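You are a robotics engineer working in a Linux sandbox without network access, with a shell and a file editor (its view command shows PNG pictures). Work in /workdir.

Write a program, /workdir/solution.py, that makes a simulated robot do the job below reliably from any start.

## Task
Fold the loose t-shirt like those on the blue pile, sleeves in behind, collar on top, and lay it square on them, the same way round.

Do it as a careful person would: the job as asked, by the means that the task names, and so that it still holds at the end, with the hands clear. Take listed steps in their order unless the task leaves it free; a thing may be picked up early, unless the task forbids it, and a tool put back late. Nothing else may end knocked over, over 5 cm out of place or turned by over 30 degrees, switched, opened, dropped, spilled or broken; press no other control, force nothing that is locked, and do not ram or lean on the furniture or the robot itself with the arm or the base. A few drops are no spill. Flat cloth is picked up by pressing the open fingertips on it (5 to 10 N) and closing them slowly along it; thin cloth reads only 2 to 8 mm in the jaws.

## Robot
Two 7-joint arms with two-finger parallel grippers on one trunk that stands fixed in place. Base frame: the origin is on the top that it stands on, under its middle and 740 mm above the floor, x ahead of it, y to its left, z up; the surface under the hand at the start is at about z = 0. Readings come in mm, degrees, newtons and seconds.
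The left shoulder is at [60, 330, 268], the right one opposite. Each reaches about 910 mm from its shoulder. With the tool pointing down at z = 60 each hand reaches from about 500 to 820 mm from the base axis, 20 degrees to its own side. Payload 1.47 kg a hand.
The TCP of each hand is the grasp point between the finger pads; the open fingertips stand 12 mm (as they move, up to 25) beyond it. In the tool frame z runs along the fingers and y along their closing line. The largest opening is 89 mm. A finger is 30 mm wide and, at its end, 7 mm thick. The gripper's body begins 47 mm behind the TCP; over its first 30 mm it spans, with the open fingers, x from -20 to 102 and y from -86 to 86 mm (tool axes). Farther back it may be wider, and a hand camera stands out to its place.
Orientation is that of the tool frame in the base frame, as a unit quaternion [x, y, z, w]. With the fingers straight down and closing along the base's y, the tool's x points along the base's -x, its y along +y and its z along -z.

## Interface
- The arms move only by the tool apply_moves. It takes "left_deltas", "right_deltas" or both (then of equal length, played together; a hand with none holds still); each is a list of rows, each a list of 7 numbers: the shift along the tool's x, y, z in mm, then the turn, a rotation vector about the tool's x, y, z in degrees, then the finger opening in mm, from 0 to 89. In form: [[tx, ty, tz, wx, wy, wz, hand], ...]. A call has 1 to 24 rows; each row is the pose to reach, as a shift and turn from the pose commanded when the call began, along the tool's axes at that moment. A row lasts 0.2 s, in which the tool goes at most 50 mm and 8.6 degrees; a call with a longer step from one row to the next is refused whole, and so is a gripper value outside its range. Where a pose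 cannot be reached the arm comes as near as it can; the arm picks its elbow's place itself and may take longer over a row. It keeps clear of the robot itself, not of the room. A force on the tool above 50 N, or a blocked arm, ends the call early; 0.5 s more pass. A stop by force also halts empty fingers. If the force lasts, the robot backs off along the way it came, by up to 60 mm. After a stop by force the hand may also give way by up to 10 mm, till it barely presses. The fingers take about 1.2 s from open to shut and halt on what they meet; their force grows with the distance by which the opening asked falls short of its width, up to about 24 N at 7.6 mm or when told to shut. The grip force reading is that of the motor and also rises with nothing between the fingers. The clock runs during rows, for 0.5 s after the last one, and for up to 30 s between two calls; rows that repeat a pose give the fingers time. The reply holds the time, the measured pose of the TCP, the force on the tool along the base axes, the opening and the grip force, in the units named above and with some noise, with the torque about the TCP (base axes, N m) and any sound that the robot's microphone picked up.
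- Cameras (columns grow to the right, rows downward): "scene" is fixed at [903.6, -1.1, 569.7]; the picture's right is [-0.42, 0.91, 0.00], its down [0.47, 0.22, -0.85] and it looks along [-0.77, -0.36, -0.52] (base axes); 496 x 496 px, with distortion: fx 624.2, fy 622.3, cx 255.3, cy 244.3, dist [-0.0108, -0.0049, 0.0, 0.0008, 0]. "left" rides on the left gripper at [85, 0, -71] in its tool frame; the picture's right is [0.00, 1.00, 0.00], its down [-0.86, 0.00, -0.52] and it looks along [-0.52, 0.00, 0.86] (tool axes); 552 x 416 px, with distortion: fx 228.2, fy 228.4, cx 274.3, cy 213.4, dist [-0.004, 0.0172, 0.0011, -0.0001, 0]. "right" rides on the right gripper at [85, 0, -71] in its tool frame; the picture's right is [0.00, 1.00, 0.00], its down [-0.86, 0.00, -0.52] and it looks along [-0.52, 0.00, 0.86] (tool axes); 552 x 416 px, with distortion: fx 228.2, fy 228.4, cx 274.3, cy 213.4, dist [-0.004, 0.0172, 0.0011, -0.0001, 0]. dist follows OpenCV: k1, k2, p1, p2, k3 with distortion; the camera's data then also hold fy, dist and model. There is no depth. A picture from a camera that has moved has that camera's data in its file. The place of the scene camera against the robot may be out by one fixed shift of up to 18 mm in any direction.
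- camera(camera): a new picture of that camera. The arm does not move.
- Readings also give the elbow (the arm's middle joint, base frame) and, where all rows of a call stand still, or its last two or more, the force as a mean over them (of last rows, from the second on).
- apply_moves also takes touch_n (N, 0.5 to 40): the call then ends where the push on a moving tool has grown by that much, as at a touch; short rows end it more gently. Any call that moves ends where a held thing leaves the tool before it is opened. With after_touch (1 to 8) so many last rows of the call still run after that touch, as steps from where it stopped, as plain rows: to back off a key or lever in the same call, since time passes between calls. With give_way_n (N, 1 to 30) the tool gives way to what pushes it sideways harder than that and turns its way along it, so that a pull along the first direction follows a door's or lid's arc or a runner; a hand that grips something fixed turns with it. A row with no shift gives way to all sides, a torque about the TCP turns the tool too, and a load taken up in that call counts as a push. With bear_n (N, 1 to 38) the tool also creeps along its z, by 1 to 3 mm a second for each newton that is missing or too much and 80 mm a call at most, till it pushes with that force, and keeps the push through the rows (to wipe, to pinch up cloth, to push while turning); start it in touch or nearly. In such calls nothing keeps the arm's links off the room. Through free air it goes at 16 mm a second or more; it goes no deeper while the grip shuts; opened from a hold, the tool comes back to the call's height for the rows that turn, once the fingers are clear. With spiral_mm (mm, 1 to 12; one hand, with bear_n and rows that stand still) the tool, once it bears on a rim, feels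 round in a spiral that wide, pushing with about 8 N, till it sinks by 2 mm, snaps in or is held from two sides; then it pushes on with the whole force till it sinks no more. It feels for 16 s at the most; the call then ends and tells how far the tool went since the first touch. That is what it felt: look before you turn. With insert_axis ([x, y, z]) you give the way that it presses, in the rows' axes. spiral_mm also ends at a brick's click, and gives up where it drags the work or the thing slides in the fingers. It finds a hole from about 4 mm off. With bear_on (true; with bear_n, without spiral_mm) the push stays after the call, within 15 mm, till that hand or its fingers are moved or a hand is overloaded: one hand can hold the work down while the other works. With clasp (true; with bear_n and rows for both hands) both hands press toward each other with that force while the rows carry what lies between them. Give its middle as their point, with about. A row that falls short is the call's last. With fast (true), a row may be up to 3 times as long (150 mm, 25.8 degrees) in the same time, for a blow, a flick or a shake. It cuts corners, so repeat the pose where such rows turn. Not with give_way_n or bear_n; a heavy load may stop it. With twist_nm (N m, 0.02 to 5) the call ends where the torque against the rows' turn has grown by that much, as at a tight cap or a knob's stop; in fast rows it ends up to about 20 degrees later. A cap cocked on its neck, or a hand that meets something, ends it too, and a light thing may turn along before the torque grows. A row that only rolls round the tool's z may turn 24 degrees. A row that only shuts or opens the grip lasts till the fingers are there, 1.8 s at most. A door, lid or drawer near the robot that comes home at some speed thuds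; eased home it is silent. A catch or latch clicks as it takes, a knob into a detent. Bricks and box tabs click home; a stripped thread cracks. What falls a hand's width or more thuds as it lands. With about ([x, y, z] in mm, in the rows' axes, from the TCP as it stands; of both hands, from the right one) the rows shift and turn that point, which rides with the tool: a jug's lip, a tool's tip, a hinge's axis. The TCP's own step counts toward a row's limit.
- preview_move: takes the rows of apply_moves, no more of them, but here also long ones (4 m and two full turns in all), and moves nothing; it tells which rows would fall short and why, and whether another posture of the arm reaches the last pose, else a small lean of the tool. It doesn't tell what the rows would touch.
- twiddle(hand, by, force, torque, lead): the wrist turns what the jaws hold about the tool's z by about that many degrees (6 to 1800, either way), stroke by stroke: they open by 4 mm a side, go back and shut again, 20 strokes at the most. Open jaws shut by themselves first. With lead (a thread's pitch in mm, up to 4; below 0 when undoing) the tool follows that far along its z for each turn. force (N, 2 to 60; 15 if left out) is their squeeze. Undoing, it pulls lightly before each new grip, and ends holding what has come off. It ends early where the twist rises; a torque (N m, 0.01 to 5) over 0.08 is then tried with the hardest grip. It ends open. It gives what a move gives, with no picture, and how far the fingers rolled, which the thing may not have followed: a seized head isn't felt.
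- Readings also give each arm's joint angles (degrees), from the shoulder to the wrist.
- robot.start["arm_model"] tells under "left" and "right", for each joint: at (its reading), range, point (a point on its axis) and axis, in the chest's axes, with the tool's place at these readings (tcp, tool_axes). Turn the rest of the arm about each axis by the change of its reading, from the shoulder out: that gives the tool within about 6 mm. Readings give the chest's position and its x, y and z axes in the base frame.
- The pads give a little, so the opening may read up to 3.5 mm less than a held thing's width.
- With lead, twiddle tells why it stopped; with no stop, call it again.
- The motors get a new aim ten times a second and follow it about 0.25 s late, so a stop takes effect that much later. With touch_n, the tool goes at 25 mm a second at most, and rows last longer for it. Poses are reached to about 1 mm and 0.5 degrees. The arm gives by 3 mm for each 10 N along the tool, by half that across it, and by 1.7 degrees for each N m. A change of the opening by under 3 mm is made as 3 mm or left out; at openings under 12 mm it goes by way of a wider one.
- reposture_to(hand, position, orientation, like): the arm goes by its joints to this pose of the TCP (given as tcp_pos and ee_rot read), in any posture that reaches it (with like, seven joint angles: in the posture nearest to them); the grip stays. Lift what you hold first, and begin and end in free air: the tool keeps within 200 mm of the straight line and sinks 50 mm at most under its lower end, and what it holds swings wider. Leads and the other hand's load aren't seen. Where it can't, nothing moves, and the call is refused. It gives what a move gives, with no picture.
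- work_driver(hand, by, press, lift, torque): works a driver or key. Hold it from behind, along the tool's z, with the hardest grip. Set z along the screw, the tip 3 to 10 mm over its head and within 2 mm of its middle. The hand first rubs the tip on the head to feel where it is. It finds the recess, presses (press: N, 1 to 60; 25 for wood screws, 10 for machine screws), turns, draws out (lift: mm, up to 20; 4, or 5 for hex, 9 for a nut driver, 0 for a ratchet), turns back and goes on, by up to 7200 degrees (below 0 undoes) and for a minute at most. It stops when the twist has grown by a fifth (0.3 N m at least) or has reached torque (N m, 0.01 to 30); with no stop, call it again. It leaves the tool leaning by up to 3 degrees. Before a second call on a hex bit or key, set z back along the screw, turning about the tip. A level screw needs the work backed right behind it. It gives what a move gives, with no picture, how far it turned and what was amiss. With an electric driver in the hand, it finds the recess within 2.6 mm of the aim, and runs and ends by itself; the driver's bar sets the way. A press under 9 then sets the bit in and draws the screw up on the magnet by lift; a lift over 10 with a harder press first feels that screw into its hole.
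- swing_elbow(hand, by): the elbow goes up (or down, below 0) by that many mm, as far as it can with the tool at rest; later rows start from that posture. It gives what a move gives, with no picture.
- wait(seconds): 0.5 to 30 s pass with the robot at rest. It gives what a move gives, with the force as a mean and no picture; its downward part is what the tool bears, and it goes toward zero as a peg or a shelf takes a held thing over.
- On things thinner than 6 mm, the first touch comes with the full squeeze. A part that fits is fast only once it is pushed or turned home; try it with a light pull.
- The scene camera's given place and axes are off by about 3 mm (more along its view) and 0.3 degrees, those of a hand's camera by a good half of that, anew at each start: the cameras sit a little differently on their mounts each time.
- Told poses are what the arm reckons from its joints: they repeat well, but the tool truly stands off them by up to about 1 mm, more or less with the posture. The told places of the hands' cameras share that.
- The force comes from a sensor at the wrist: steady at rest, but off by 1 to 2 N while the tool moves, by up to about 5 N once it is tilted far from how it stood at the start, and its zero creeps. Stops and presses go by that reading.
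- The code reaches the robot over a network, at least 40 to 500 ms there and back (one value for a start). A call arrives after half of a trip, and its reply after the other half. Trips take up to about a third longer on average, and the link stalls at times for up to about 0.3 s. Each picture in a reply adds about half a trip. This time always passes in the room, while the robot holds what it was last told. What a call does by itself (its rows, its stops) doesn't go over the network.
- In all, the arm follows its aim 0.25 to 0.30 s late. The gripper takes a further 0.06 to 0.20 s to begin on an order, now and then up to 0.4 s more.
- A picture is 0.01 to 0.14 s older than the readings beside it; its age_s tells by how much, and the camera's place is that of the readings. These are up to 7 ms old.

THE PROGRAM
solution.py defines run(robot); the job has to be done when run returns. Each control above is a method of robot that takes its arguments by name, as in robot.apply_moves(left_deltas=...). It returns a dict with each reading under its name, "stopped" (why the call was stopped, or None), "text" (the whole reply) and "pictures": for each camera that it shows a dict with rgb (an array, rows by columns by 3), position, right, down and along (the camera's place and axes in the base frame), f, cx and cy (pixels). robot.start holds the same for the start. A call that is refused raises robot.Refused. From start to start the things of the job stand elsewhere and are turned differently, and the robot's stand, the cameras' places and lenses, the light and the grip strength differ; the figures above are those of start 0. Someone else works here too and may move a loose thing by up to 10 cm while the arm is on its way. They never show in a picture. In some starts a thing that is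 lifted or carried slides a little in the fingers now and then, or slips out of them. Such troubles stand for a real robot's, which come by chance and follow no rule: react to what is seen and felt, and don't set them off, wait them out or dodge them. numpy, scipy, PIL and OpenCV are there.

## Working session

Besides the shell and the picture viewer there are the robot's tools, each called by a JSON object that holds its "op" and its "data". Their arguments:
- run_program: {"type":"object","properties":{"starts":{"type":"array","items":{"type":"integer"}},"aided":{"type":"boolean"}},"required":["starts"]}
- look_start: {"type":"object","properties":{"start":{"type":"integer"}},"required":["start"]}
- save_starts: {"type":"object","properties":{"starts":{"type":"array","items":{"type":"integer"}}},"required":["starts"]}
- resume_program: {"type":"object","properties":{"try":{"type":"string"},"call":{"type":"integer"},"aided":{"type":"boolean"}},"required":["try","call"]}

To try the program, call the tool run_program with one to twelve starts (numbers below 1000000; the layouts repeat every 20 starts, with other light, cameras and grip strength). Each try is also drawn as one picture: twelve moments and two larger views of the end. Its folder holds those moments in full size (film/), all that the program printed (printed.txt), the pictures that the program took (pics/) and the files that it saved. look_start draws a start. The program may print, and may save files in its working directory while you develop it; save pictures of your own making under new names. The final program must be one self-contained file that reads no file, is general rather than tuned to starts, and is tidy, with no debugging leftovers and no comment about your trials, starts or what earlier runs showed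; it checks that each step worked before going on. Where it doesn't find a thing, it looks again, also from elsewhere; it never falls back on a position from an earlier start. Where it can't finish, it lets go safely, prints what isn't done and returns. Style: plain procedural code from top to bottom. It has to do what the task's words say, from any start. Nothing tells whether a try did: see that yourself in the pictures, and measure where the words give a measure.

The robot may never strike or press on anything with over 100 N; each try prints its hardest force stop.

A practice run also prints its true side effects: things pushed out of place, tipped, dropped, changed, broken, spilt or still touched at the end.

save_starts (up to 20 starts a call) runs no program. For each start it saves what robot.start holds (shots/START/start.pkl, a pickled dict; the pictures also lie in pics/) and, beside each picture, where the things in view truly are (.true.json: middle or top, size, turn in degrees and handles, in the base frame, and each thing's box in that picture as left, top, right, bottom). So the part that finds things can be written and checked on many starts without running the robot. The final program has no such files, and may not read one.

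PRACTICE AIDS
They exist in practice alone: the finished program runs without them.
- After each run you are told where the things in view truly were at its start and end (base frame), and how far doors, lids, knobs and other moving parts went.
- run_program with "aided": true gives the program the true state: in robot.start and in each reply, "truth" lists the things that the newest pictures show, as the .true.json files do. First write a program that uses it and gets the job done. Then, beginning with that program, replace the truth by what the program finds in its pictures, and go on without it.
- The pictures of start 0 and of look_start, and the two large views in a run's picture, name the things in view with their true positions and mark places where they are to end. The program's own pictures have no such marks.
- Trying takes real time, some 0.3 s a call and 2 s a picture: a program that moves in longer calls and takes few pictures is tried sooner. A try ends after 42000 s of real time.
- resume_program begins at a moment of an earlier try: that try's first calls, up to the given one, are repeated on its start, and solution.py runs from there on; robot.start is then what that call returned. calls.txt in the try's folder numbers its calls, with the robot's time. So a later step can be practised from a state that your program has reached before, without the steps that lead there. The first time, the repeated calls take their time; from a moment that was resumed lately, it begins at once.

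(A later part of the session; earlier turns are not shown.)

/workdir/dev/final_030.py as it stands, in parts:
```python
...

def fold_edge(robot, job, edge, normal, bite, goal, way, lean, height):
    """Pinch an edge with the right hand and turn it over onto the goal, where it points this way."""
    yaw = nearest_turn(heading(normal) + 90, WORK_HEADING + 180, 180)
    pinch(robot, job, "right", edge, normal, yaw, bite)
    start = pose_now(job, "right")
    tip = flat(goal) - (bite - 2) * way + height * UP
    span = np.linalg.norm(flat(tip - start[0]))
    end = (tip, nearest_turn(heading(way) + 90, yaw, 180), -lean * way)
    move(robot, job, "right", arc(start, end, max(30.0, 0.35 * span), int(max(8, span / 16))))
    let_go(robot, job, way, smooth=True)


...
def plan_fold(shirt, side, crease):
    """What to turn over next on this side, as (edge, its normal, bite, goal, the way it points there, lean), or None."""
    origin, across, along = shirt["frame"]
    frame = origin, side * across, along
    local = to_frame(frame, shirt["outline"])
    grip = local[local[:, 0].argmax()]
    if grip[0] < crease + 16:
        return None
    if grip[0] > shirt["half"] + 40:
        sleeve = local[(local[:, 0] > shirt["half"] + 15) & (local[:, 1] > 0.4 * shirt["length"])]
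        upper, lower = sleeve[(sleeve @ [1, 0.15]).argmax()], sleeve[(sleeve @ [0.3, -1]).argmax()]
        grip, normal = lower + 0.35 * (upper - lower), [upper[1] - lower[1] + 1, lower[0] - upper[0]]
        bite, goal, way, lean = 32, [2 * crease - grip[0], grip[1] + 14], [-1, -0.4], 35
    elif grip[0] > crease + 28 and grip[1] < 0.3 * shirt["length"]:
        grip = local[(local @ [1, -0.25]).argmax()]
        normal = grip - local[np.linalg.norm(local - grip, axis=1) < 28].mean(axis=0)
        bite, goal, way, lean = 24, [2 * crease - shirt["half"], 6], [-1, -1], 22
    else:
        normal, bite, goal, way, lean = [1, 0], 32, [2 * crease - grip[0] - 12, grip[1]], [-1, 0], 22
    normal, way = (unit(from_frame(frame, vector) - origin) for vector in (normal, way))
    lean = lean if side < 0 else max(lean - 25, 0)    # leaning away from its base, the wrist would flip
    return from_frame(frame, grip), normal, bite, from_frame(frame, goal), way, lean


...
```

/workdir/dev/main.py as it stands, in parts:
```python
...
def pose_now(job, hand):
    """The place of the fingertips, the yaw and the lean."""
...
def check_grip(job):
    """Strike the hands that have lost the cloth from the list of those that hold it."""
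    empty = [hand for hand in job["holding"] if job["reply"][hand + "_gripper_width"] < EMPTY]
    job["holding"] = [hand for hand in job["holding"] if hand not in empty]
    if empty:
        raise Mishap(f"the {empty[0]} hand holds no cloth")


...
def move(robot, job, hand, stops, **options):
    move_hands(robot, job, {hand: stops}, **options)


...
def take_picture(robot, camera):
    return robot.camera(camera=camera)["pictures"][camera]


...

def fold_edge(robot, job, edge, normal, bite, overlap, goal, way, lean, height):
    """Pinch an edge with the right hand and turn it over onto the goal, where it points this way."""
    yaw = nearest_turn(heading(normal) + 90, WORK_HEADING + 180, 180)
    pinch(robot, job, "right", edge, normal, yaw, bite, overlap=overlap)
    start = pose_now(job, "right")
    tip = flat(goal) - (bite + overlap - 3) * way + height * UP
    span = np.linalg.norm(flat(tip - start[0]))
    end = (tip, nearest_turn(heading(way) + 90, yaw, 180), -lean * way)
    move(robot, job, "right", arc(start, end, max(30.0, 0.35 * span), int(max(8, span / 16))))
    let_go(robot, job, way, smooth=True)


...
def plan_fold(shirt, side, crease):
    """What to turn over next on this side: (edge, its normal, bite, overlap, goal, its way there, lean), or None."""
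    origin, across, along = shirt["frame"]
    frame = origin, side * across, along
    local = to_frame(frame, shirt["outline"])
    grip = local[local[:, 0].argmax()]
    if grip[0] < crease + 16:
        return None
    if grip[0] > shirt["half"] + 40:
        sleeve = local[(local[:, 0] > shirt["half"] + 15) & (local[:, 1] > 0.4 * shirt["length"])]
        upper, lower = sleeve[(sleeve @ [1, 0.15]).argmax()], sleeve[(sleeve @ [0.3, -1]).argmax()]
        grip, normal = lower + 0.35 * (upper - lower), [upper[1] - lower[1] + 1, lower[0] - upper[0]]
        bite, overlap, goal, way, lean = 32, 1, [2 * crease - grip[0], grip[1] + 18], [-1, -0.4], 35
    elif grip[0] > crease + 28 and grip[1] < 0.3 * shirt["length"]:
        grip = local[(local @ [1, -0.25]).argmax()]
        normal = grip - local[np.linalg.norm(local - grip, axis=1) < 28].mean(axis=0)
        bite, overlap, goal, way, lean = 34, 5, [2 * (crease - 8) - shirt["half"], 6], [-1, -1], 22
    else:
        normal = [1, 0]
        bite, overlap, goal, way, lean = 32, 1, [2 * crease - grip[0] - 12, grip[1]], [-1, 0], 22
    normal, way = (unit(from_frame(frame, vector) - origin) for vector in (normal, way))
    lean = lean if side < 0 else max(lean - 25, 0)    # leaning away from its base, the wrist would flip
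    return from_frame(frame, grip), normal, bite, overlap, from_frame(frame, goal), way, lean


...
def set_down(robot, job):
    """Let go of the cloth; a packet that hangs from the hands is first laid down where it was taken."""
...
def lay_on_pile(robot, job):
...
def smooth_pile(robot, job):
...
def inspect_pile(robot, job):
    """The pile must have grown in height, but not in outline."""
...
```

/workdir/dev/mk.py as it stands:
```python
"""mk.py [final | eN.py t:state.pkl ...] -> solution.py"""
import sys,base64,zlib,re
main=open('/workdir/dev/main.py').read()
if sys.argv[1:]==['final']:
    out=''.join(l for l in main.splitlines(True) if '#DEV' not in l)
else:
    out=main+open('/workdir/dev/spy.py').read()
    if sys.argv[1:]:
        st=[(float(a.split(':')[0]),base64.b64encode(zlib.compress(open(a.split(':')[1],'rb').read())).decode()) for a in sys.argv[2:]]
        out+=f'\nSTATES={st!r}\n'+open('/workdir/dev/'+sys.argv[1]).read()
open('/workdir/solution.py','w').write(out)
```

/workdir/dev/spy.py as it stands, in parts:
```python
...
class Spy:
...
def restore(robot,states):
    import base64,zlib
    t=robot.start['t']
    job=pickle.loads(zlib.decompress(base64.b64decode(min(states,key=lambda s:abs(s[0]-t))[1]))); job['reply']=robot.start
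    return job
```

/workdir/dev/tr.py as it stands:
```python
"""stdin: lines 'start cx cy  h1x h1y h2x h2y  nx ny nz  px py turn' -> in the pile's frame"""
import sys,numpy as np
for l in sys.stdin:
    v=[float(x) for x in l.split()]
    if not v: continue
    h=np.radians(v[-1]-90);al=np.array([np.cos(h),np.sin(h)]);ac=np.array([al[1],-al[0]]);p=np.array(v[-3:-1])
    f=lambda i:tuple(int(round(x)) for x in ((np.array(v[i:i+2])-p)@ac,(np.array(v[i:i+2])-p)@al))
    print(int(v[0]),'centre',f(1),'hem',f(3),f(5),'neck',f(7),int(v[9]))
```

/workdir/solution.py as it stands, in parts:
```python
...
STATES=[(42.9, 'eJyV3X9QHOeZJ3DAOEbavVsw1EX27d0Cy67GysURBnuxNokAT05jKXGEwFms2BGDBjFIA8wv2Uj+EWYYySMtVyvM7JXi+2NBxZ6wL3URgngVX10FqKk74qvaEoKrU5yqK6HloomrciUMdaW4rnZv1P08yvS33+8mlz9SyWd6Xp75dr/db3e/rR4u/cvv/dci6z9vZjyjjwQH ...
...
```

{"op": "resume_program", "data": {"try": "033_start109", "call": 21}}

```text
start 109: the program ran to its end; ended at 78 s after 14 calls; force stops 0; side effects: none; picture: runs/042_start109/film.png
truly, at the start (base frame, mm): blue t-shirt middle [484.0, -398.0, 2.0], its own corners (two of the hem, then the upper outer ends) [[409.0, -673.0, 2.0], [200.0, -414.0, 2.0], [415.0, -129.0, 3.0], [732.0, -522.0, 3.0]], the middle of its top edge [642.0, -270.0, 2.0], 100% lying open; folded blue t-shirt middle [209.0, -87.0, 31.0], turned 123.0 degrees; folded blue t-shirt middle [194.0, -83.0, 10.0], turned 120.0 degrees
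truly, at the end (base frame, mm): blue t-shirt middle [465.0, -373.0, 4.0], its own corners (two of the hem, then the upper outer ends) [[349.0, -562.0, 20.0], [202.0, -417.0, 2.0], [419.0, -131.0, 2.0], [544.0, -280.0, 16.0]], the middle of its top edge [643.0, -277.0, 2.0], 77% lying open
 13 take_posture  t=48.5 r (601,157,395.0) Fz=-0.3 w=88.8 gf=0.1 q=[-21, -7, 16, 95, 11, 84, -50] eb=-171  
## o=(596,-165) hd=38.7 fit=0.7 v=0..447 top=8.0 15:-162/102 65:-164/135 115:-164/93 165:-165/78 215:-165/80 265:-216/82 315:-247/85 365:-221/89 415:-124/89
 16 pinch         t=53.5 r (719,-115,49.4) Fz=0.1 w=34.1 gf=0.0 q=[-34, 10, -2, 132, 1, 37, -71] eb=-173  
  edge offset 4.0 bare 0
 18 pinch         t=55.6 r (721,-117,9.1) Fz=0.2 w=34.1 gf=0.0 q=[-34, 16, -2, 133, 0, 31, -71] eb=-166  
 19 pinch         t=57.4 r (722,-117,2.6) Fz=2.0 w=34.1 gf=0.4 q=[-34, 17, -2, 133, 1, 30, -71] eb=-166 stopped in row 4 (right hand): the force on the tool changed by as muc 
 20 pinch         t=64.6 r (709,-114,1.9) Fz=7.3 w=2.9 gf=7.0 q=[-34, 16, -1, 135, 1, 29, -72] eb=-167  
 21 fold_edge     t=67.3 r (642,-138,11.2) Fz=0.7 w=2.3 gf=7.0 q=[-38, 4, 2, 149, -1, 26, -120] eb=-181  
 22 let_go        t=70.9 r (611,-163,70.9) Fz=-0.1 w=29.6 gf=0.2 q=[-39, -12, -1, 154, -1, 38, -123] eb=-192  
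 23 take_posture  t=73.0 r (610,-83,170.7) Fz=0.1 w=88.4 gf=0.0 q=[-35, -21, 8, 143, 3, 58, -114] eb=-194  
 24 take_posture  t=75.6 r (605,160,395.1) Fz=-0.2 w=88.4 gf=0.1 q=[-17, -5, 13, 94, 10, 84, -49] eb=-169  
## o=(593,-167) hd=38.2 fit=0.8 v=-1..446 top=8.0 15:-161/86 65:-163/84 115:-164/84 165:-165/81 215:-166/81 265:-215/83 315:-247/86 365:-222/91 415:-123/90
```

```bash
cd /workdir; python3 dev/w.py 040_115:zR-1 041_53:zR-1 042_109:zR-1 037_115:zR-1 038_53:zR-1 039_109:zR-1 cols=3
```

```text
(no output)
```

View /workdir/dev/v.png

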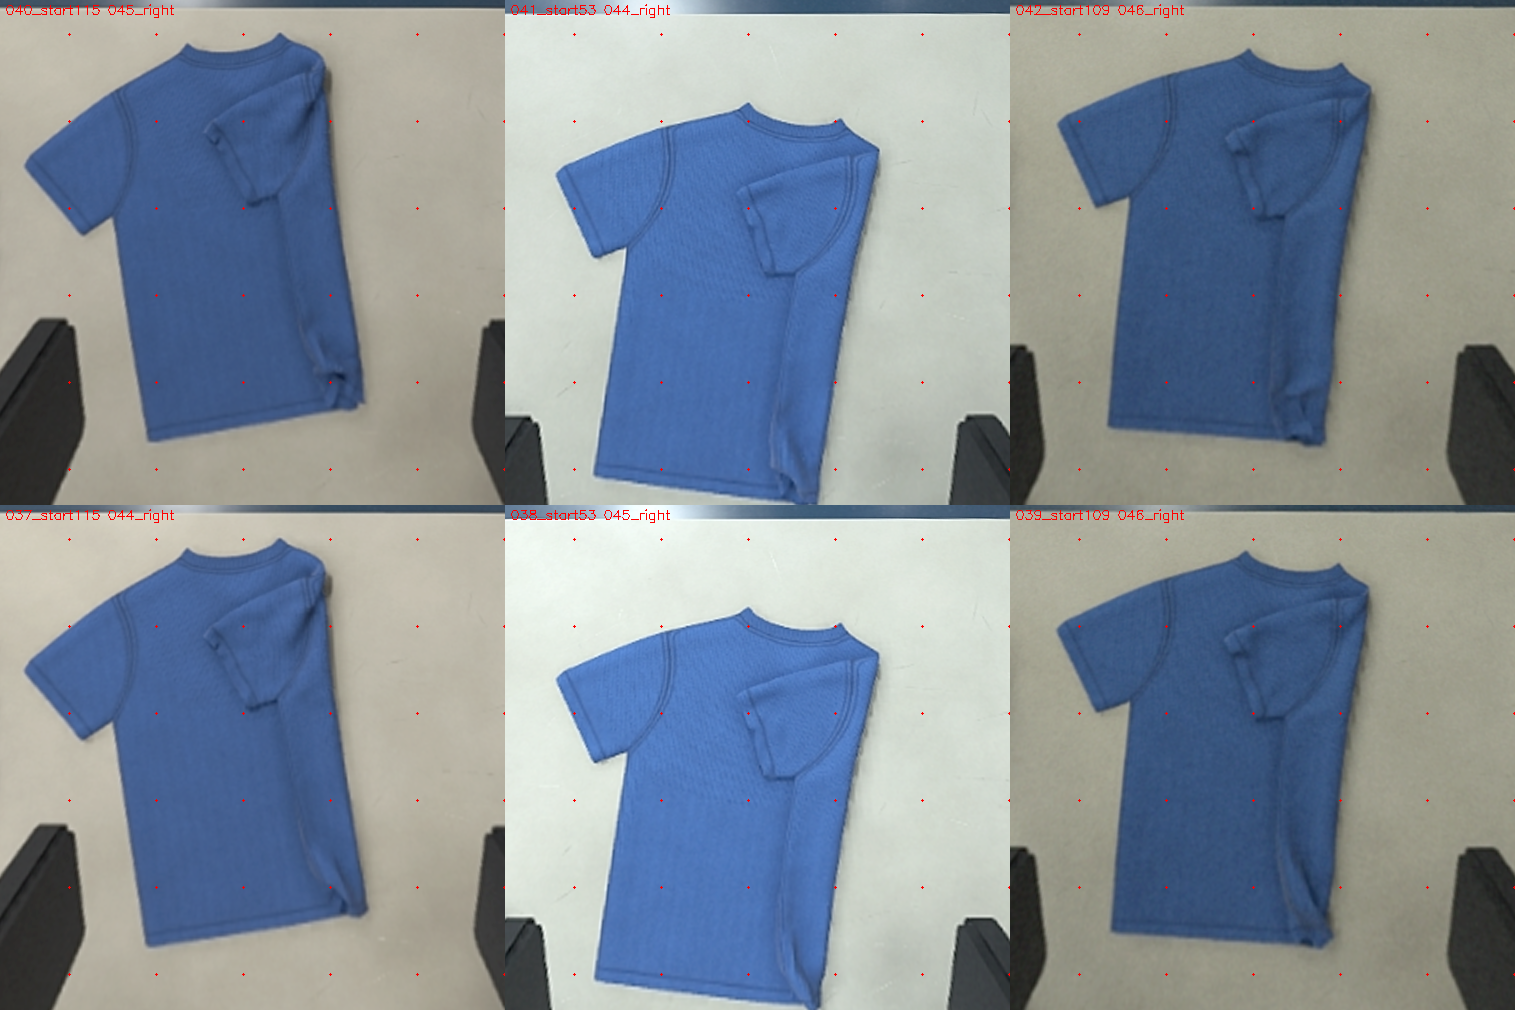

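```bash
cd /workdir; python3 - <<'E'
s=open('dev/main.py').read()
s=s.replace('bite, overlap, goal, way, lean, height','bite, goal, way, lean, height')
s=s.replace('yaw, bite, overlap=overlap)','yaw, bite)')
s=s.replace('(edge, its normal, bite, overlap, goal, its way there, lean), or None','as (edge, its normal, bite, goal, the way it points there, lean), or None').replace('next on this side: as (edge','next on this side, as (edge')
s=s.replace('bite, overlap, goal, way, lean = 32, 1, [2 * crease - grip[0], grip[1] + 18]','bite, goal, way, lean = 32, [2 * crease - grip[0], grip[1] + 17]')
s=s.replace('bite, overlap, goal, way, lean = 34, 5,','bite, goal, way, lean = 26,')
s=s.replace('''        normal = [1, 0]
        bite, overlap, goal, way, lean = 32, 1, ''','''        normal, bite, goal, way, lean = [1, 0], 32, ''')
s=s.replace('normal, bite, overlap, from_frame','normal, bite, from_frame')
s=s.replace('(bite + overlap - 3) * way','(bite - 2) * way')
open('dev/main.py','w').write(s)
E
python3 dev/mk.py final; diff solution.py dev/final_030.py; python3 -m pyflakes solution.py 2>/dev/null; cp solution.py dev/final_043.py
```

```text
506c506
<     yaw, pat = heading(frame[2]) + 90, []
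---
>     yaw, stops = heading(frame[2]) + 90, []
509,515c509,511
<         if min(reach(arm, spot) for arm in SIDE) < NEAREST:
<             continue
<         move(robot, job, hand, [*pat, (spot + 50 * UP, yaw, UPRIGHT, 44)])
<         arrived = np.linalg.norm(pose_now(job, hand)[0] - spot - 50 * UP) < 6
<         pat = [(spot + lift * UP, yaw, UPRIGHT, 44) for lift in (10, 0, 0, 36, 50)] if arrived else []
<     if pat:
<         move(robot, job, hand, pat)
---
>         if reach(hand, spot) > NEAREST:
>             stops += [(spot + lift * UP, yaw, UPRIGHT, 44) for lift in (48, 46, 10, 0, 0, 36, 50)]
>     move(robot, job, hand, [(stops[0][0] + 30 * UP, yaw, UPRIGHT, 44), *stops])
578c574
<         bite, goal, way, lean = 32, [2 * crease - grip[0], grip[1] + 17], [-1, -0.4], 35
---
>         bite, goal, way, lean = 32, [2 * crease - grip[0], grip[1] + 14], [-1, -0.4], 35
582c578
<         bite, goal, way, lean = 26, [2 * (crease - 8) - shirt["half"], 6], [-1, -1], 22
---
>         bite, goal, way, lean = 24, [2 * crease - shirt["half"], 6], [-1, -1], 22
```

{"op": "run_program", "data": {"starts": [123,122,121,139,127,130]}}

```text
start 123: the program ran to its end; ended at 294 s after 147 calls; force stops 0; side effects: none; picture: runs/043_start123/film.png
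truly, at the start (base frame, mm): blue t-shirt middle [444.0, -403.0, 2.0], its own corners (two of the hem, then the upper outer ends) [[441.0, -688.0, 2.0], [173.0, -491.0, 2.0], [309.0, -161.0, 3.0], [716.0, -460.0, 3.0]], the middle of its top edge [565.0, -240.0, 2.0], 100% lying open; folded blue t-shirt middle [159.0, -115.0, 31.0], turned 116.0 degrees; folded blue t-shirt middle [149.0, -114.0, 10.0], turned 113.0 degrees
truly, at the end (base frame, mm): blue t-shirt middle [164.0, -113.0, 54.0], its own corners (two of the hem, then the upper outer ends) [[120.0, -178.0, 45.0], [74.0, -102.0, 46.0], [128.0, -171.0, 58.0], [100.0, -87.0, 62.0]], the middle of its top edge [50.0, -158.0, 42.0], 30% lying open; folded blue t-shirt middle [159.0, -115.0, 31.0], turned 115.0 degrees; folded blue t-shirt middle [149.0, -114.0, 10.0], turned 113.0 degrees
Looking again: the right hand holds no cloth
Done: the shirt lies folded on the pile, at most 16 mm over its edges.

start 122: the program ran to its end; ended at 328 s after 143 calls; force stops 0; side effects: none; picture: runs/043_start122/film.png
truly, at the start (base frame, mm): blue t-shirt middle [501.0, -374.0, 2.0], its own corners (two of the hem, then the upper outer ends) [[481.0, -659.0, 2.0], [225.0, -447.0, 2.0], [379.0, -125.0, 3.0], [768.0, -447.0, 3.0]], the middle of its top edge [630.0, -218.0, 2.0], 100% lying open; folded blue t-shirt middle [199.0, -75.0, 31.0], turned 157.0 degrees; folded blue t-shirt middle [188.0, -82.0, 10.0], turned 154.0 degrees
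truly, at the end (base frame, mm): blue t-shirt middle [200.0, -67.0, 53.0], its own corners (two of the hem, then the upper outer ends) [[220.0, -144.0, 51.0], [132.0, -125.0, 47.0], [205.0, -136.0, 52.0], [138.0, -95.0, 58.0]], the middle of its top edge [148.0, -180.0, 34.0], 30% lying open; folded blue t-shirt middle [200.0, -72.0, 31.0], turned 157.0 degrees; folded blue t-shirt middle [189.0, -79.0, 10.0], turned 154.0 degrees
Done: the shirt lies folded on the pile, at most 11 mm over its edges.

start 121: the program ran to its end; ended at 290 s after 133 calls; force stops 0; side effects: none; picture: runs/043_start121/film.png
truly, at the start (base frame, mm): blue t-shirt middle [471.0, -428.0, 2.0], its own corners (two of the hem, then the upper outer ends) [[373.0, -696.0, 2.0], [185.0, -421.0, 2.0], [423.0, -155.0, 3.0], [707.0, -571.0, 3.0]], the middle of its top edge [638.0, -313.0, 2.0], 100% lying open; folded blue t-shirt middle [211.0, -67.0, 31.0], turned 113.0 degrees; folded blue t-shirt middle [202.0, -66.0, 10.0], turned 110.0 degrees
truly, at the end (base frame, mm): blue t-shirt middle [221.0, -70.0, 52.0], its own corners (two of the hem, then the upper outer ends) [[171.0, -164.0, 44.0], [127.0, -50.0, 52.0], [192.0, -117.0, 52.0], [150.0, -45.0, 59.0]], the middle of its top edge [112.0, -117.0, 43.0], 30% lying open; folded blue t-shirt middle [213.0, -67.0, 31.0], turned 113.0 degrees; folded blue t-shirt middle [204.0, -66.0, 10.0], turned 110.0 degrees
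Done: the shirt lies folded on the pile, at most 13 mm over its edges.

start 139: the program ran to its end; ended at 375 s after 156 calls; force stops 0; side effects: none; picture: runs/043_start139/film.png
truly, at the start (base frame, mm): blue t-shirt middle [449.0, -438.0, 2.0], its own corners (two of the hem, then the upper outer ends) [[360.0, -710.0, 2.0], [163.0, -441.0, 2.0], [391.0, -167.0, 3.0], [690.0, -574.0, 3.0]], the middle of its top edge [612.0, -318.0, 2.0], 100% lying open; folded blue t-shirt middle [181.0, -130.0, 31.0], turned 130.0 degrees; folded blue t-shirt middle [164.0, -127.0, 10.0], turned 128.0 degrees
truly, at the end (base frame, mm): blue t-shirt middle [193.0, -123.0, 54.0], its own corners (two of the hem, then the upper outer ends) [[153.0, -213.0, 58.0], [98.0, -144.0, 55.0], [186.0, -192.0, 52.0], [134.0, -112.0, 55.0]], the middle of its top edge [112.0, -195.0, 43.0], 27% lying open; folded blue t-shirt middle [182.0, -129.0, 31.0], turned 131.0 degrees; folded blue t-shirt middle [166.0, -126.0, 10.0], turned 128.0 degrees
Looking again: the right hand holds no cloth
Done: the shirt lies folded on the pile, at most 8 mm over its edges.

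start 127: the program ran to its end; ended at 307 s after 142 calls; force stops 0; side effects: none; picture: runs/043_start127/film.png
truly, at the start (base frame, mm): blue t-shirt middle [501.0, -401.0, 2.0], its own corners (two of the hem, then the upper outer ends) [[466.0, -684.0, 2.0], [221.0, -459.0, 2.0], [393.0, -146.0, 3.0], [764.0, -488.0, 3.0]], the middle of its top edge [638.0, -252.0, 2.0], 100% lying open; folded blue t-shirt middle [169.0, -75.0, 31.0], turned 143.0 degrees; folded blue t-shirt middle [159.0, -84.0, 10.0], turned 140.0 degrees
truly, at the end (base frame, mm): blue t-shirt middle [179.0, -68.0, 54.0], its own corners (two of the hem, then the upper outer ends) [[158.0, -119.0, 49.0], [92.0, -124.0, 54.0], [169.0, -126.0, 51.0], [113.0, -81.0, 60.0]], the middle of its top edge [104.0, -161.0, 43.0], 28% lying open; folded blue t-shirt middle [170.0, -74.0, 31.0], turned 143.0 degrees; folded blue t-shirt middle [159.0, -84.0, 10.0], turned 140.0 degrees
Done: the shirt lies folded on the pile, at most 6 mm over its edges.

start 130: the program ran to its end; ended at 336 s after 143 calls; force stops 0; side effects: none; picture: runs/043_start130/film.png
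truly, at the start (base frame, mm): blue t-shirt middle [480.0, -423.0, 2.0], its own corners (two of the hem, then the upper outer ends) [[486.0, -709.0, 2.0], [212.0, -520.0, 2.0], [338.0, -186.0, 3.0], [753.0, -472.0, 3.0]], the middle of its top edge [595.0, -257.0, 2.0], 100% lying open; folded blue t-shirt middle [226.0, -66.0, 31.0], turned 140.0 degrees; folded blue t-shirt middle [213.0, -73.0, 10.0], turned 138.0 degrees
truly, at the end (base frame, mm): blue t-shirt middle [236.0, -58.0, 53.0], its own corners (two of the hem, then the upper outer ends) [[208.0, -136.0, 50.0], [147.0, -89.0, 44.0], [241.0, -127.0, 56.0], [173.0, -66.0, 67.0]], the middle of its top edge [166.0, -154.0, 43.0], 29% lying open; folded blue t-shirt middle [226.0, -66.0, 31.0], turned 140.0 degrees; folded blue t-shirt middle [213.0, -73.0, 10.0], turned 138.0 degrees
Done: the shirt lies folded on the pile, at most 11 mm over its edges.
```

```bash
cd /workdir; python3 dev/tr.py <<'E'
123 164 -113 120 -178 74 -102 50 -158 42 159 -115 115
122 200 -67 220 -144 132 -125 148 -180 34 200 -72 157
121 221 -70 171 -164 127 -50 112 -117 43 213 -67 113
139 193 -123 153 -213 98 -144 112 -195 43 182 -129 131
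127 179 -68 158 -119 92 -124 104 -161 43 170 -74 143
130 236 -58 208 -136 147 -89 166 -154 43 226 -66 140
E
python3 dev/w.py 043_123:pR-1 043_122:pR-1 043_121:pR-1 043_139:pR-1 043_127:pR-1 043_130:pR-1 cols=3
```

```text
123 centre (0, 5) hem (41, -62) (-48, -72) neck (-7, -117) 42
122 centre (-2, 5) hem (47, -58) (-42, -75) neck (-6, -120) 34
121 centre (6, 6) hem (73, -77) (-49, -73) neck (7, -113) 43
139 centre (3, 12) hem (44, -77) (-44, -73) neck (4, -96) 43
127 centre (4, 10) hem (17, -43) (-32, -87) neck (0, -109) 43
130 centre (3, 13) hem (31, -65) (-46, -68) neck (11, -106) 43
```

View /workdir/dev/v.png

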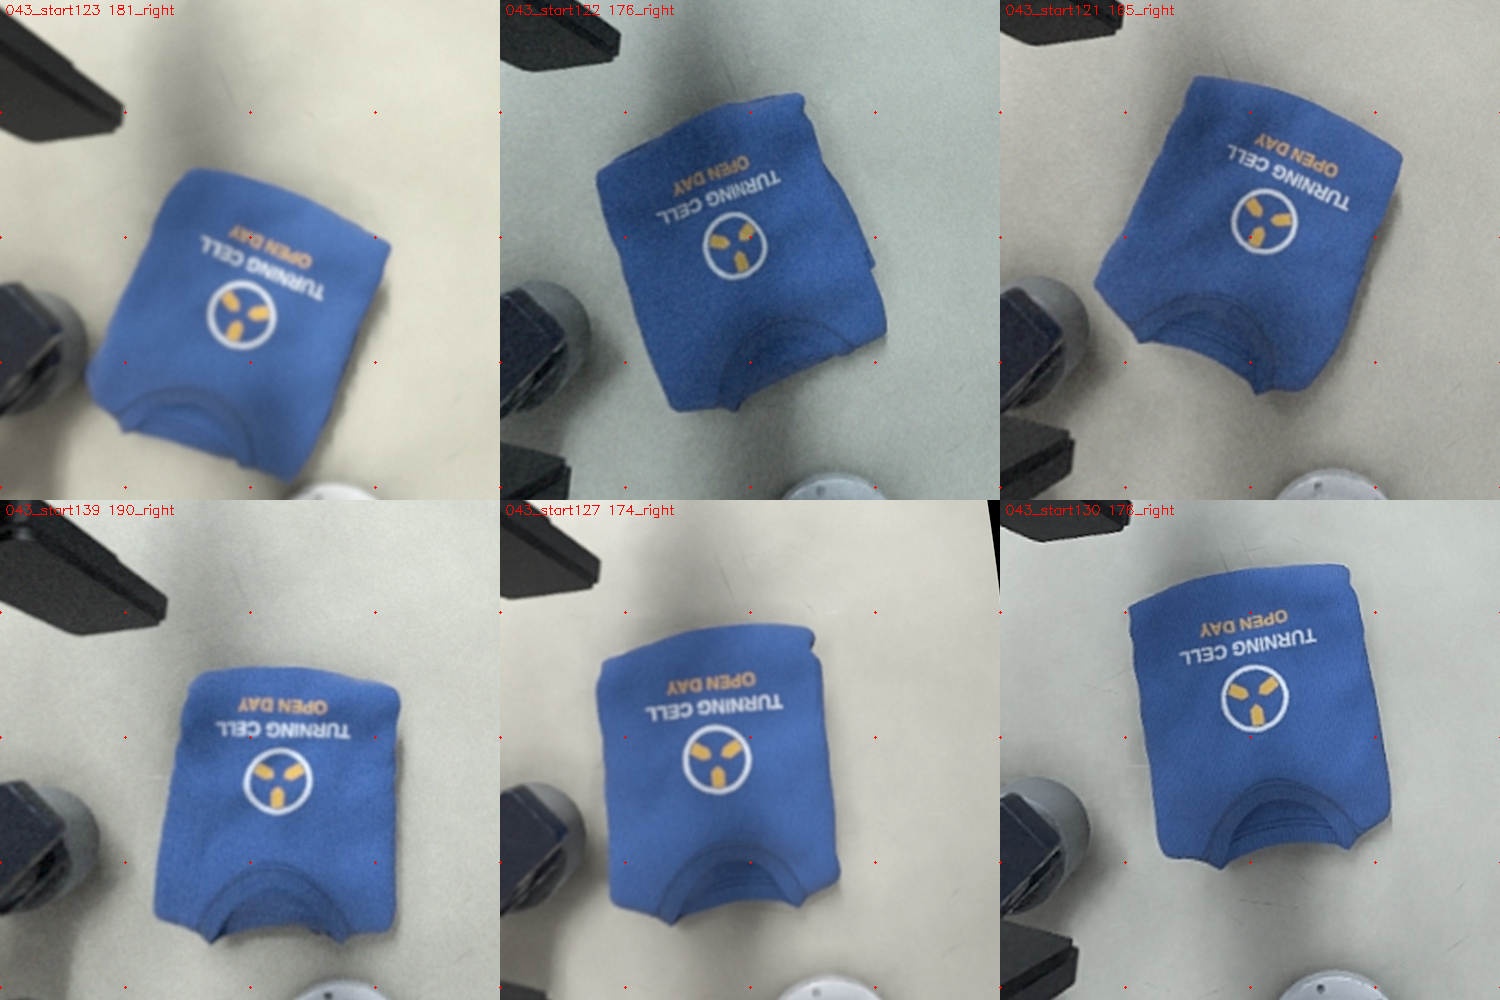

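View /workdir/runs/043_start123/film.png

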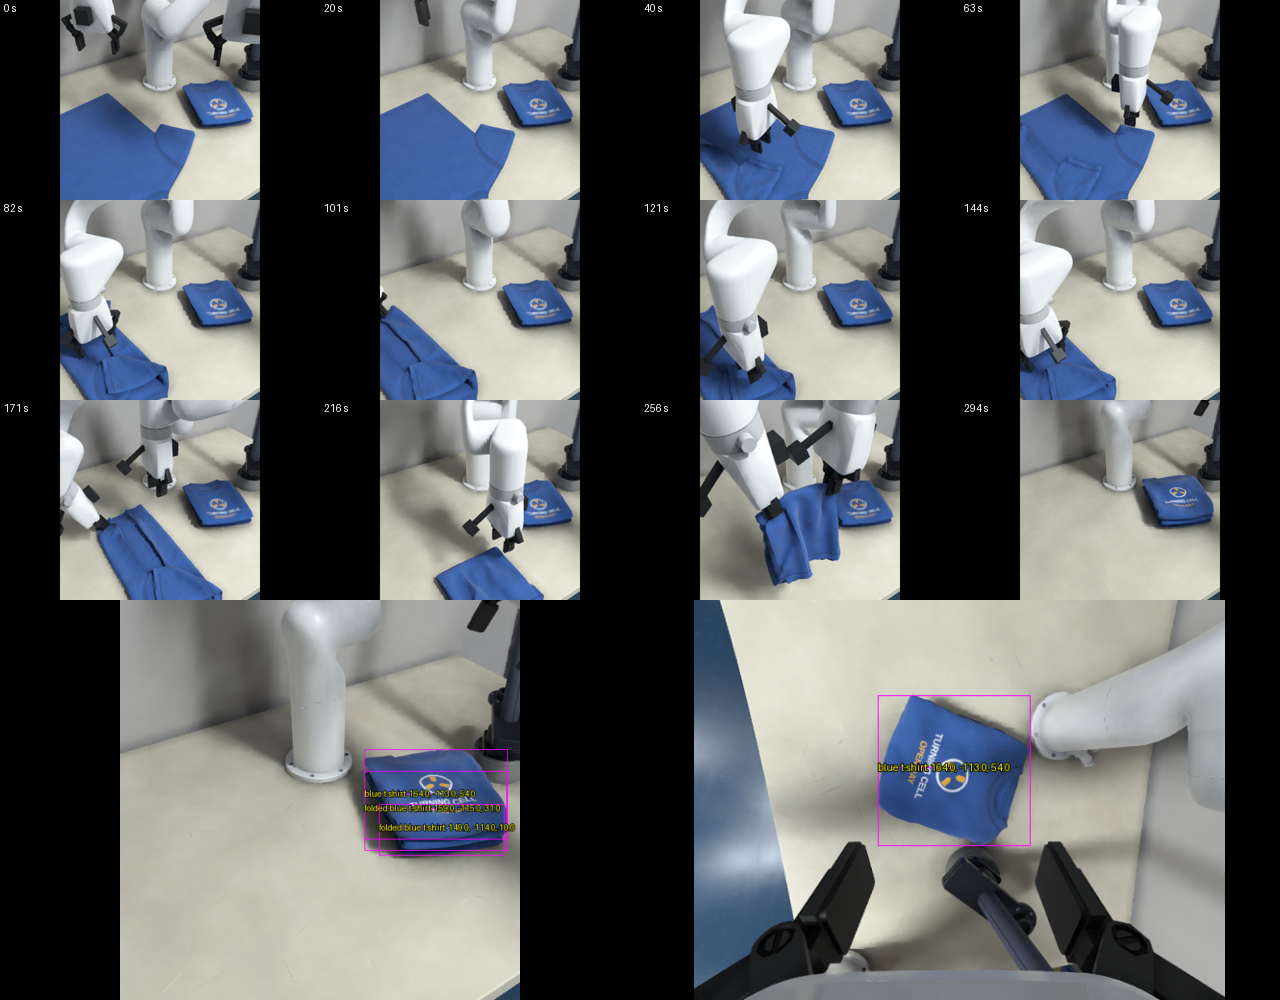

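{"op": "run_program", "data": {"starts": [124,125,128,134,137,138]}}

```text
start 124: the program ran to its end; ended at 318 s after 150 calls; force stops 0; side effects: none; picture: runs/044_start124/film.png
truly, at the start (base frame, mm): blue t-shirt middle [484.0, -372.0, 2.0], its own corners (two of the hem, then the upper outer ends) [[477.0, -657.0, 2.0], [211.0, -456.0, 2.0], [352.0, -128.0, 3.0], [754.0, -432.0, 3.0]], the middle of its top edge [606.0, -210.0, 2.0], 100% lying open; folded blue t-shirt middle [204.0, -79.0, 31.0], turned 145.0 degrees; folded blue t-shirt middle [195.0, -89.0, 10.0], turned 143.0 degrees
truly, at the end (base frame, mm): blue t-shirt middle [204.0, -76.0, 53.0], its own corners (two of the hem, then the upper outer ends) [[191.0, -162.0, 53.0], [129.0, -131.0, 52.0], [196.0, -144.0, 51.0], [140.0, -84.0, 57.0]], the middle of its top edge [146.0, -177.0, 43.0], 29% lying open; folded blue t-shirt middle [204.0, -79.0, 31.0], turned 145.0 degrees; folded blue t-shirt middle [195.0, -89.0, 10.0], turned 143.0 degrees
Looking again: the right hand holds no cloth
Done: the shirt lies folded on the pile, at most 11 mm over its edges.

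start 125: the program ran to its end; ended at 345 s after 150 calls; force stops 0; side effects: none; picture: runs/044_start125/film.png
truly, at the start (base frame, mm): blue t-shirt middle [449.0, -402.0, 2.0], its own corners (two of the hem, then the upper outer ends) [[387.0, -680.0, 2.0], [165.0, -432.0, 2.0], [366.0, -137.0, 3.0], [702.0, -513.0, 3.0]], the middle of its top edge [600.0, -267.0, 2.0], 100% lying open; folded blue t-shirt middle [208.0, -56.0, 31.0], turned 141.0 degrees; folded blue t-shirt middle [196.0, -63.0, 10.0], turned 138.0 degrees
truly, at the end (base frame, mm): blue t-shirt middle [213.0, -50.0, 53.0], its own corners (two of the hem, then the upper outer ends) [[200.0, -121.0, 45.0], [128.0, -100.0, 46.0], [218.0, -117.0, 59.0], [151.0, -71.0, 57.0]], the middle of its top edge [137.0, -142.0, 43.0], 29% lying open; folded blue t-shirt middle [208.0, -56.0, 31.0], turned 141.0 degrees; folded blue t-shirt middle [196.0, -63.0, 10.0], turned 138.0 degrees
Done: the shirt lies folded on the pile, at most 9 mm over its edges.

start 128: the program ran to its end; ended at 295 s after 150 calls; force stops 0; side effects: none; picture: runs/044_start128/film.png
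truly, at the start (base frame, mm): blue t-shirt middle [436.0, -429.0, 2.0], its own corners (two of the hem, then the upper outer ends) [[396.0, -712.0, 2.0], [155.0, -482.0, 2.0], [333.0, -172.0, 3.0], [697.0, -521.0, 3.0]], the middle of its top edge [576.0, -283.0, 2.0], 100% lying open; folded blue t-shirt middle [202.0, -85.0, 31.0], turned 150.0 degrees; folded blue t-shirt middle [194.0, -95.0, 10.0], turned 147.0 degrees
truly, at the end (base frame, mm): blue t-shirt middle [204.0, -81.0, 54.0], its own corners (two of the hem, then the upper outer ends) [[196.0, -145.0, 44.0], [130.0, -140.0, 44.0], [224.0, -151.0, 54.0], [140.0, -103.0, 63.0]], the middle of its top edge [133.0, -181.0, 39.0], 28% lying open; folded blue t-shirt middle [203.0, -84.0, 31.0], turned 150.0 degrees; folded blue t-shirt middle [194.0, -95.0, 10.0], turned 148.0 degrees
Done: the shirt lies folded on the pile, at most 7 mm over its edges.

start 134: the program ran to its end; ended at 344 s after 150 calls; force stops 0; side effects: none; picture: runs/044_start134/film.png
truly, at the start (base frame, mm): blue t-shirt middle [490.0, -413.0, 2.0], its own corners (two of the hem, then the upper outer ends) [[410.0, -687.0, 2.0], [205.0, -424.0, 2.0], [426.0, -144.0, 3.0], [736.0, -542.0, 3.0]], the middle of its top edge [650.0, -289.0, 2.0], 100% lying open; folded blue t-shirt middle [224.0, -58.0, 31.0], turned 122.0 degrees; folded blue t-shirt middle [210.0, -55.0, 10.0], turned 119.0 degrees
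truly, at the end (base frame, mm): blue t-shirt middle [232.0, -55.0, 53.0], its own corners (two of the hem, then the upper outer ends) [[183.0, -108.0, 47.0], [131.0, -76.0, 50.0], [192.0, -117.0, 58.0], [169.0, -49.0, 62.0]], the middle of its top edge [131.0, -111.0, 43.0], 29% lying open; folded blue t-shirt middle [226.0, -57.0, 31.0], turned 122.0 degrees; folded blue t-shirt middle [212.0, -54.0, 10.0], turned 119.0 degrees
Done: the shirt lies folded on the pile, at most 13 mm over its edges.

start 137: the program ran to its end; ended at 332 s after 150 calls; force stops 0; side effects: none; picture: runs/044_start137/film.png
truly, at the start (base frame, mm): blue t-shirt middle [459.0, -399.0, 2.0], its own corners (two of the hem, then the upper outer ends) [[399.0, -678.0, 2.0], [175.0, -432.0, 2.0], [374.0, -135.0, 3.0], [713.0, -508.0, 3.0]], the middle of its top edge [608.0, -262.0, 2.0], 100% lying open; folded blue t-shirt middle [232.0, -38.0, 31.0], turned 126.0 degrees; folded blue t-shirt middle [215.0, -33.0, 10.0], turned 124.0 degrees
truly, at the end (base frame, mm): blue t-shirt middle [243.0, -39.0, 54.0], its own corners (two of the hem, then the upper outer ends) [[203.0, -107.0, 47.0], [143.0, -64.0, 56.0], [230.0, -106.0, 59.0], [181.0, -30.0, 61.0]], the middle of its top edge [147.0, -106.0, 43.0], 28% lying open; folded blue t-shirt middle [232.0, -38.0, 31.0], turned 126.0 degrees; folded blue t-shirt middle [215.0, -33.0, 10.0], turned 124.0 degrees
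Done: the shirt lies folded on the pile, at most 12 mm over its edges.

start 138: the program ran to its end; ended at 340 s after 159 calls; force stops 0; side effects: none; picture: runs/044_start138/film.png
truly, at the start (base frame, mm): blue t-shirt middle [478.0, -394.0, 2.0], its own corners (two of the hem, then the upper outer ends) [[441.0, -677.0, 2.0], [198.0, -449.0, 2.0], [373.0, -138.0, 3.0], [741.0, -483.0, 3.0]], the middle of its top edge [617.0, -246.0, 2.0], 100% lying open; folded blue t-shirt middle [203.0, -83.0, 31.0], turned 156.0 degrees; folded blue t-shirt middle [192.0, -90.0, 10.0], turned 153.0 degrees
truly, at the end (base frame, mm): blue t-shirt middle [203.0, -80.0, 53.0], its own corners (two of the hem, then the upper outer ends) [[206.0, -154.0, 45.0], [126.0, -141.0, 51.0], [201.0, -151.0, 47.0], [159.0, -109.0, 62.0]], the middle of its top edge [153.0, -190.0, 35.0], 30% lying open; folded blue t-shirt middle [205.0, -80.0, 31.0], turned 156.0 degrees; folded blue t-shirt middle [194.0, -88.0, 10.0], turned 154.0 degrees
Looking again: the right hand holds no cloth
Done: the shirt lies folded on the pile, at most 10 mm over its edges.
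```

```bash
cd /workdir; python3 dev/tr.py <<'E'
124 204 -76 191 -162 129 -131 146 -177 43 204 -79 145
125 213 -50 200 -121 128 -100 137 -142 43 208 -56 141
128 204 -81 196 -145 130 -140 133 -181 39 203 -84 150
134 232 -55 183 -108 131 -76 131 -111 43 226 -57 122
137 243 -39 203 -107 143 -64 147 -106 43 232 -38 126
138 203 -80 206 -154 126 -141 153 -190 35 205 -80 156
E
python3 dev/w.py 044_124:pR-1 044_125:pR-1 044_128:pR-1 044_134:pR-1 044_137:pR-1 044_138:pR-1 cols=3
```

```text
124 centre (-2, 2) hem (37, -75) (-32, -86) neck (9, -114) 43
125 centre (0, 8) hem (35, -56) (-34, -85) neck (-1, -112) 43
128 centre (-1, 3) hem (24, -56) (-35, -85) neck (-12, -119) 39
134 centre (1, 6) hem (20, -63) (-34, -91) neck (-5, -109) 43
137 centre (7, 8) hem (39, -64) (-31, -87) neck (5, -109) 43
138 centre (-2, -1) hem (31, -67) (-47, -88) neck (-3, -122) 35
```

View /workdir/dev/v.png

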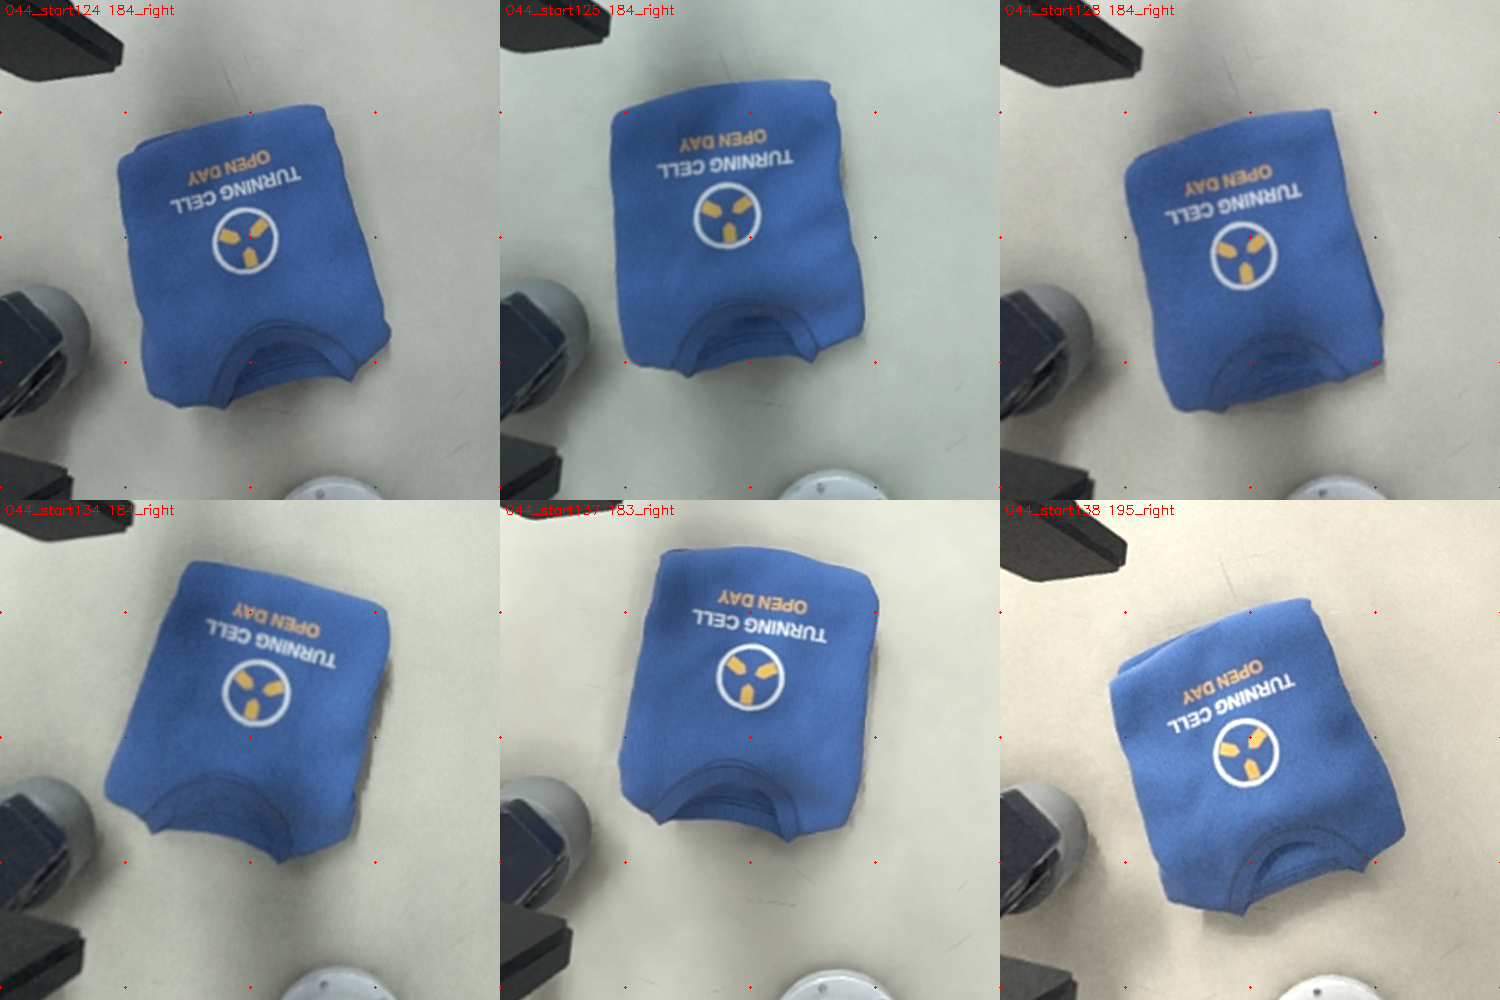

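```bash
cd /workdir; grep -H SAVED runs/024_start47/printed.txt runs/024_start45/printed.txt; cat dev/e18.py
cat > dev/e20.py <<'E'
def drop(robot,job,hand):
    tip,yaw,lean=pose_now(job,hand);held=job['holding'];job['holding']=[]
    move(robot,job,hand,[(tip,yaw,lean,25)]*2);move(robot,job,hand,[(tip,yaw,lean,0)]*2)
    job['holding']=held;take_picture(robot,'scene');check_grip(job)
def run(robot):
    global measure_sway
    job=restore(robot,STATES);robot=Spy(robot,job)
    real=measure_sway
    def once(robot,job,half,high):
        global measure_sway
        measure_sway=real
        drop(robot,job,'left')
    measure_sway=once
    try:
        lay_on_pile(robot,job);smooth_pile(robot,job);inspect_pile(robot,job)
    except (Trouble,Mishap) as t:
        print('Stopped',t);set_down(robot,job)
E
python3 dev/mk.py e20.py 1:runs/024_start47/state_press_packet.pkl
```

```text
runs/024_start47/printed.txt:SAVED get_ready call 12 t 21.7
runs/024_start47/printed.txt:SAVED strip call 56 t 113.6
runs/024_start47/printed.txt:SAVED make_strip call 65 t 145.0
runs/024_start47/printed.txt:SAVED slid call 73 t 160.3
runs/024_start47/printed.txt:SAVED fold_in_half call 93 t 206.0
runs/024_start47/printed.txt:SAVED press_packet call 102 t 235.8
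runs/024_start47/printed.txt:SAVED lay_on_pile call 122 t 284.6
runs/024_start47/printed.txt:SAVED inspect_pile call 127 t 289.9
runs/024_start45/printed.txt:SAVED get_ready call 12 t 19.6
runs/024_start45/printed.txt:SAVED strip call 64 t 110.6
runs/024_start45/printed.txt:SAVED make_strip call 73 t 138.4
runs/024_start45/printed.txt:SAVED slid call 81 t 151.1
runs/024_start45/printed.txt:SAVED fold_in_half call 101 t 193.9
runs/024_start45/printed.txt:SAVED press_packet call 110 t 221.4
runs/024_start45/printed.txt:SAVED lay_on_pile call 130 t 269.7
runs/024_start45/printed.txt:SAVED inspect_pile call 135 t 274.0
def run(robot):
    job=restore(robot,STATES);robot=Spy(robot,job)
    lay_on_pile(robot,job)
    save(job,'laid')
    smooth_pile(robot,job)
    inspect_pile(robot,job)
    finale(robot,job)
```

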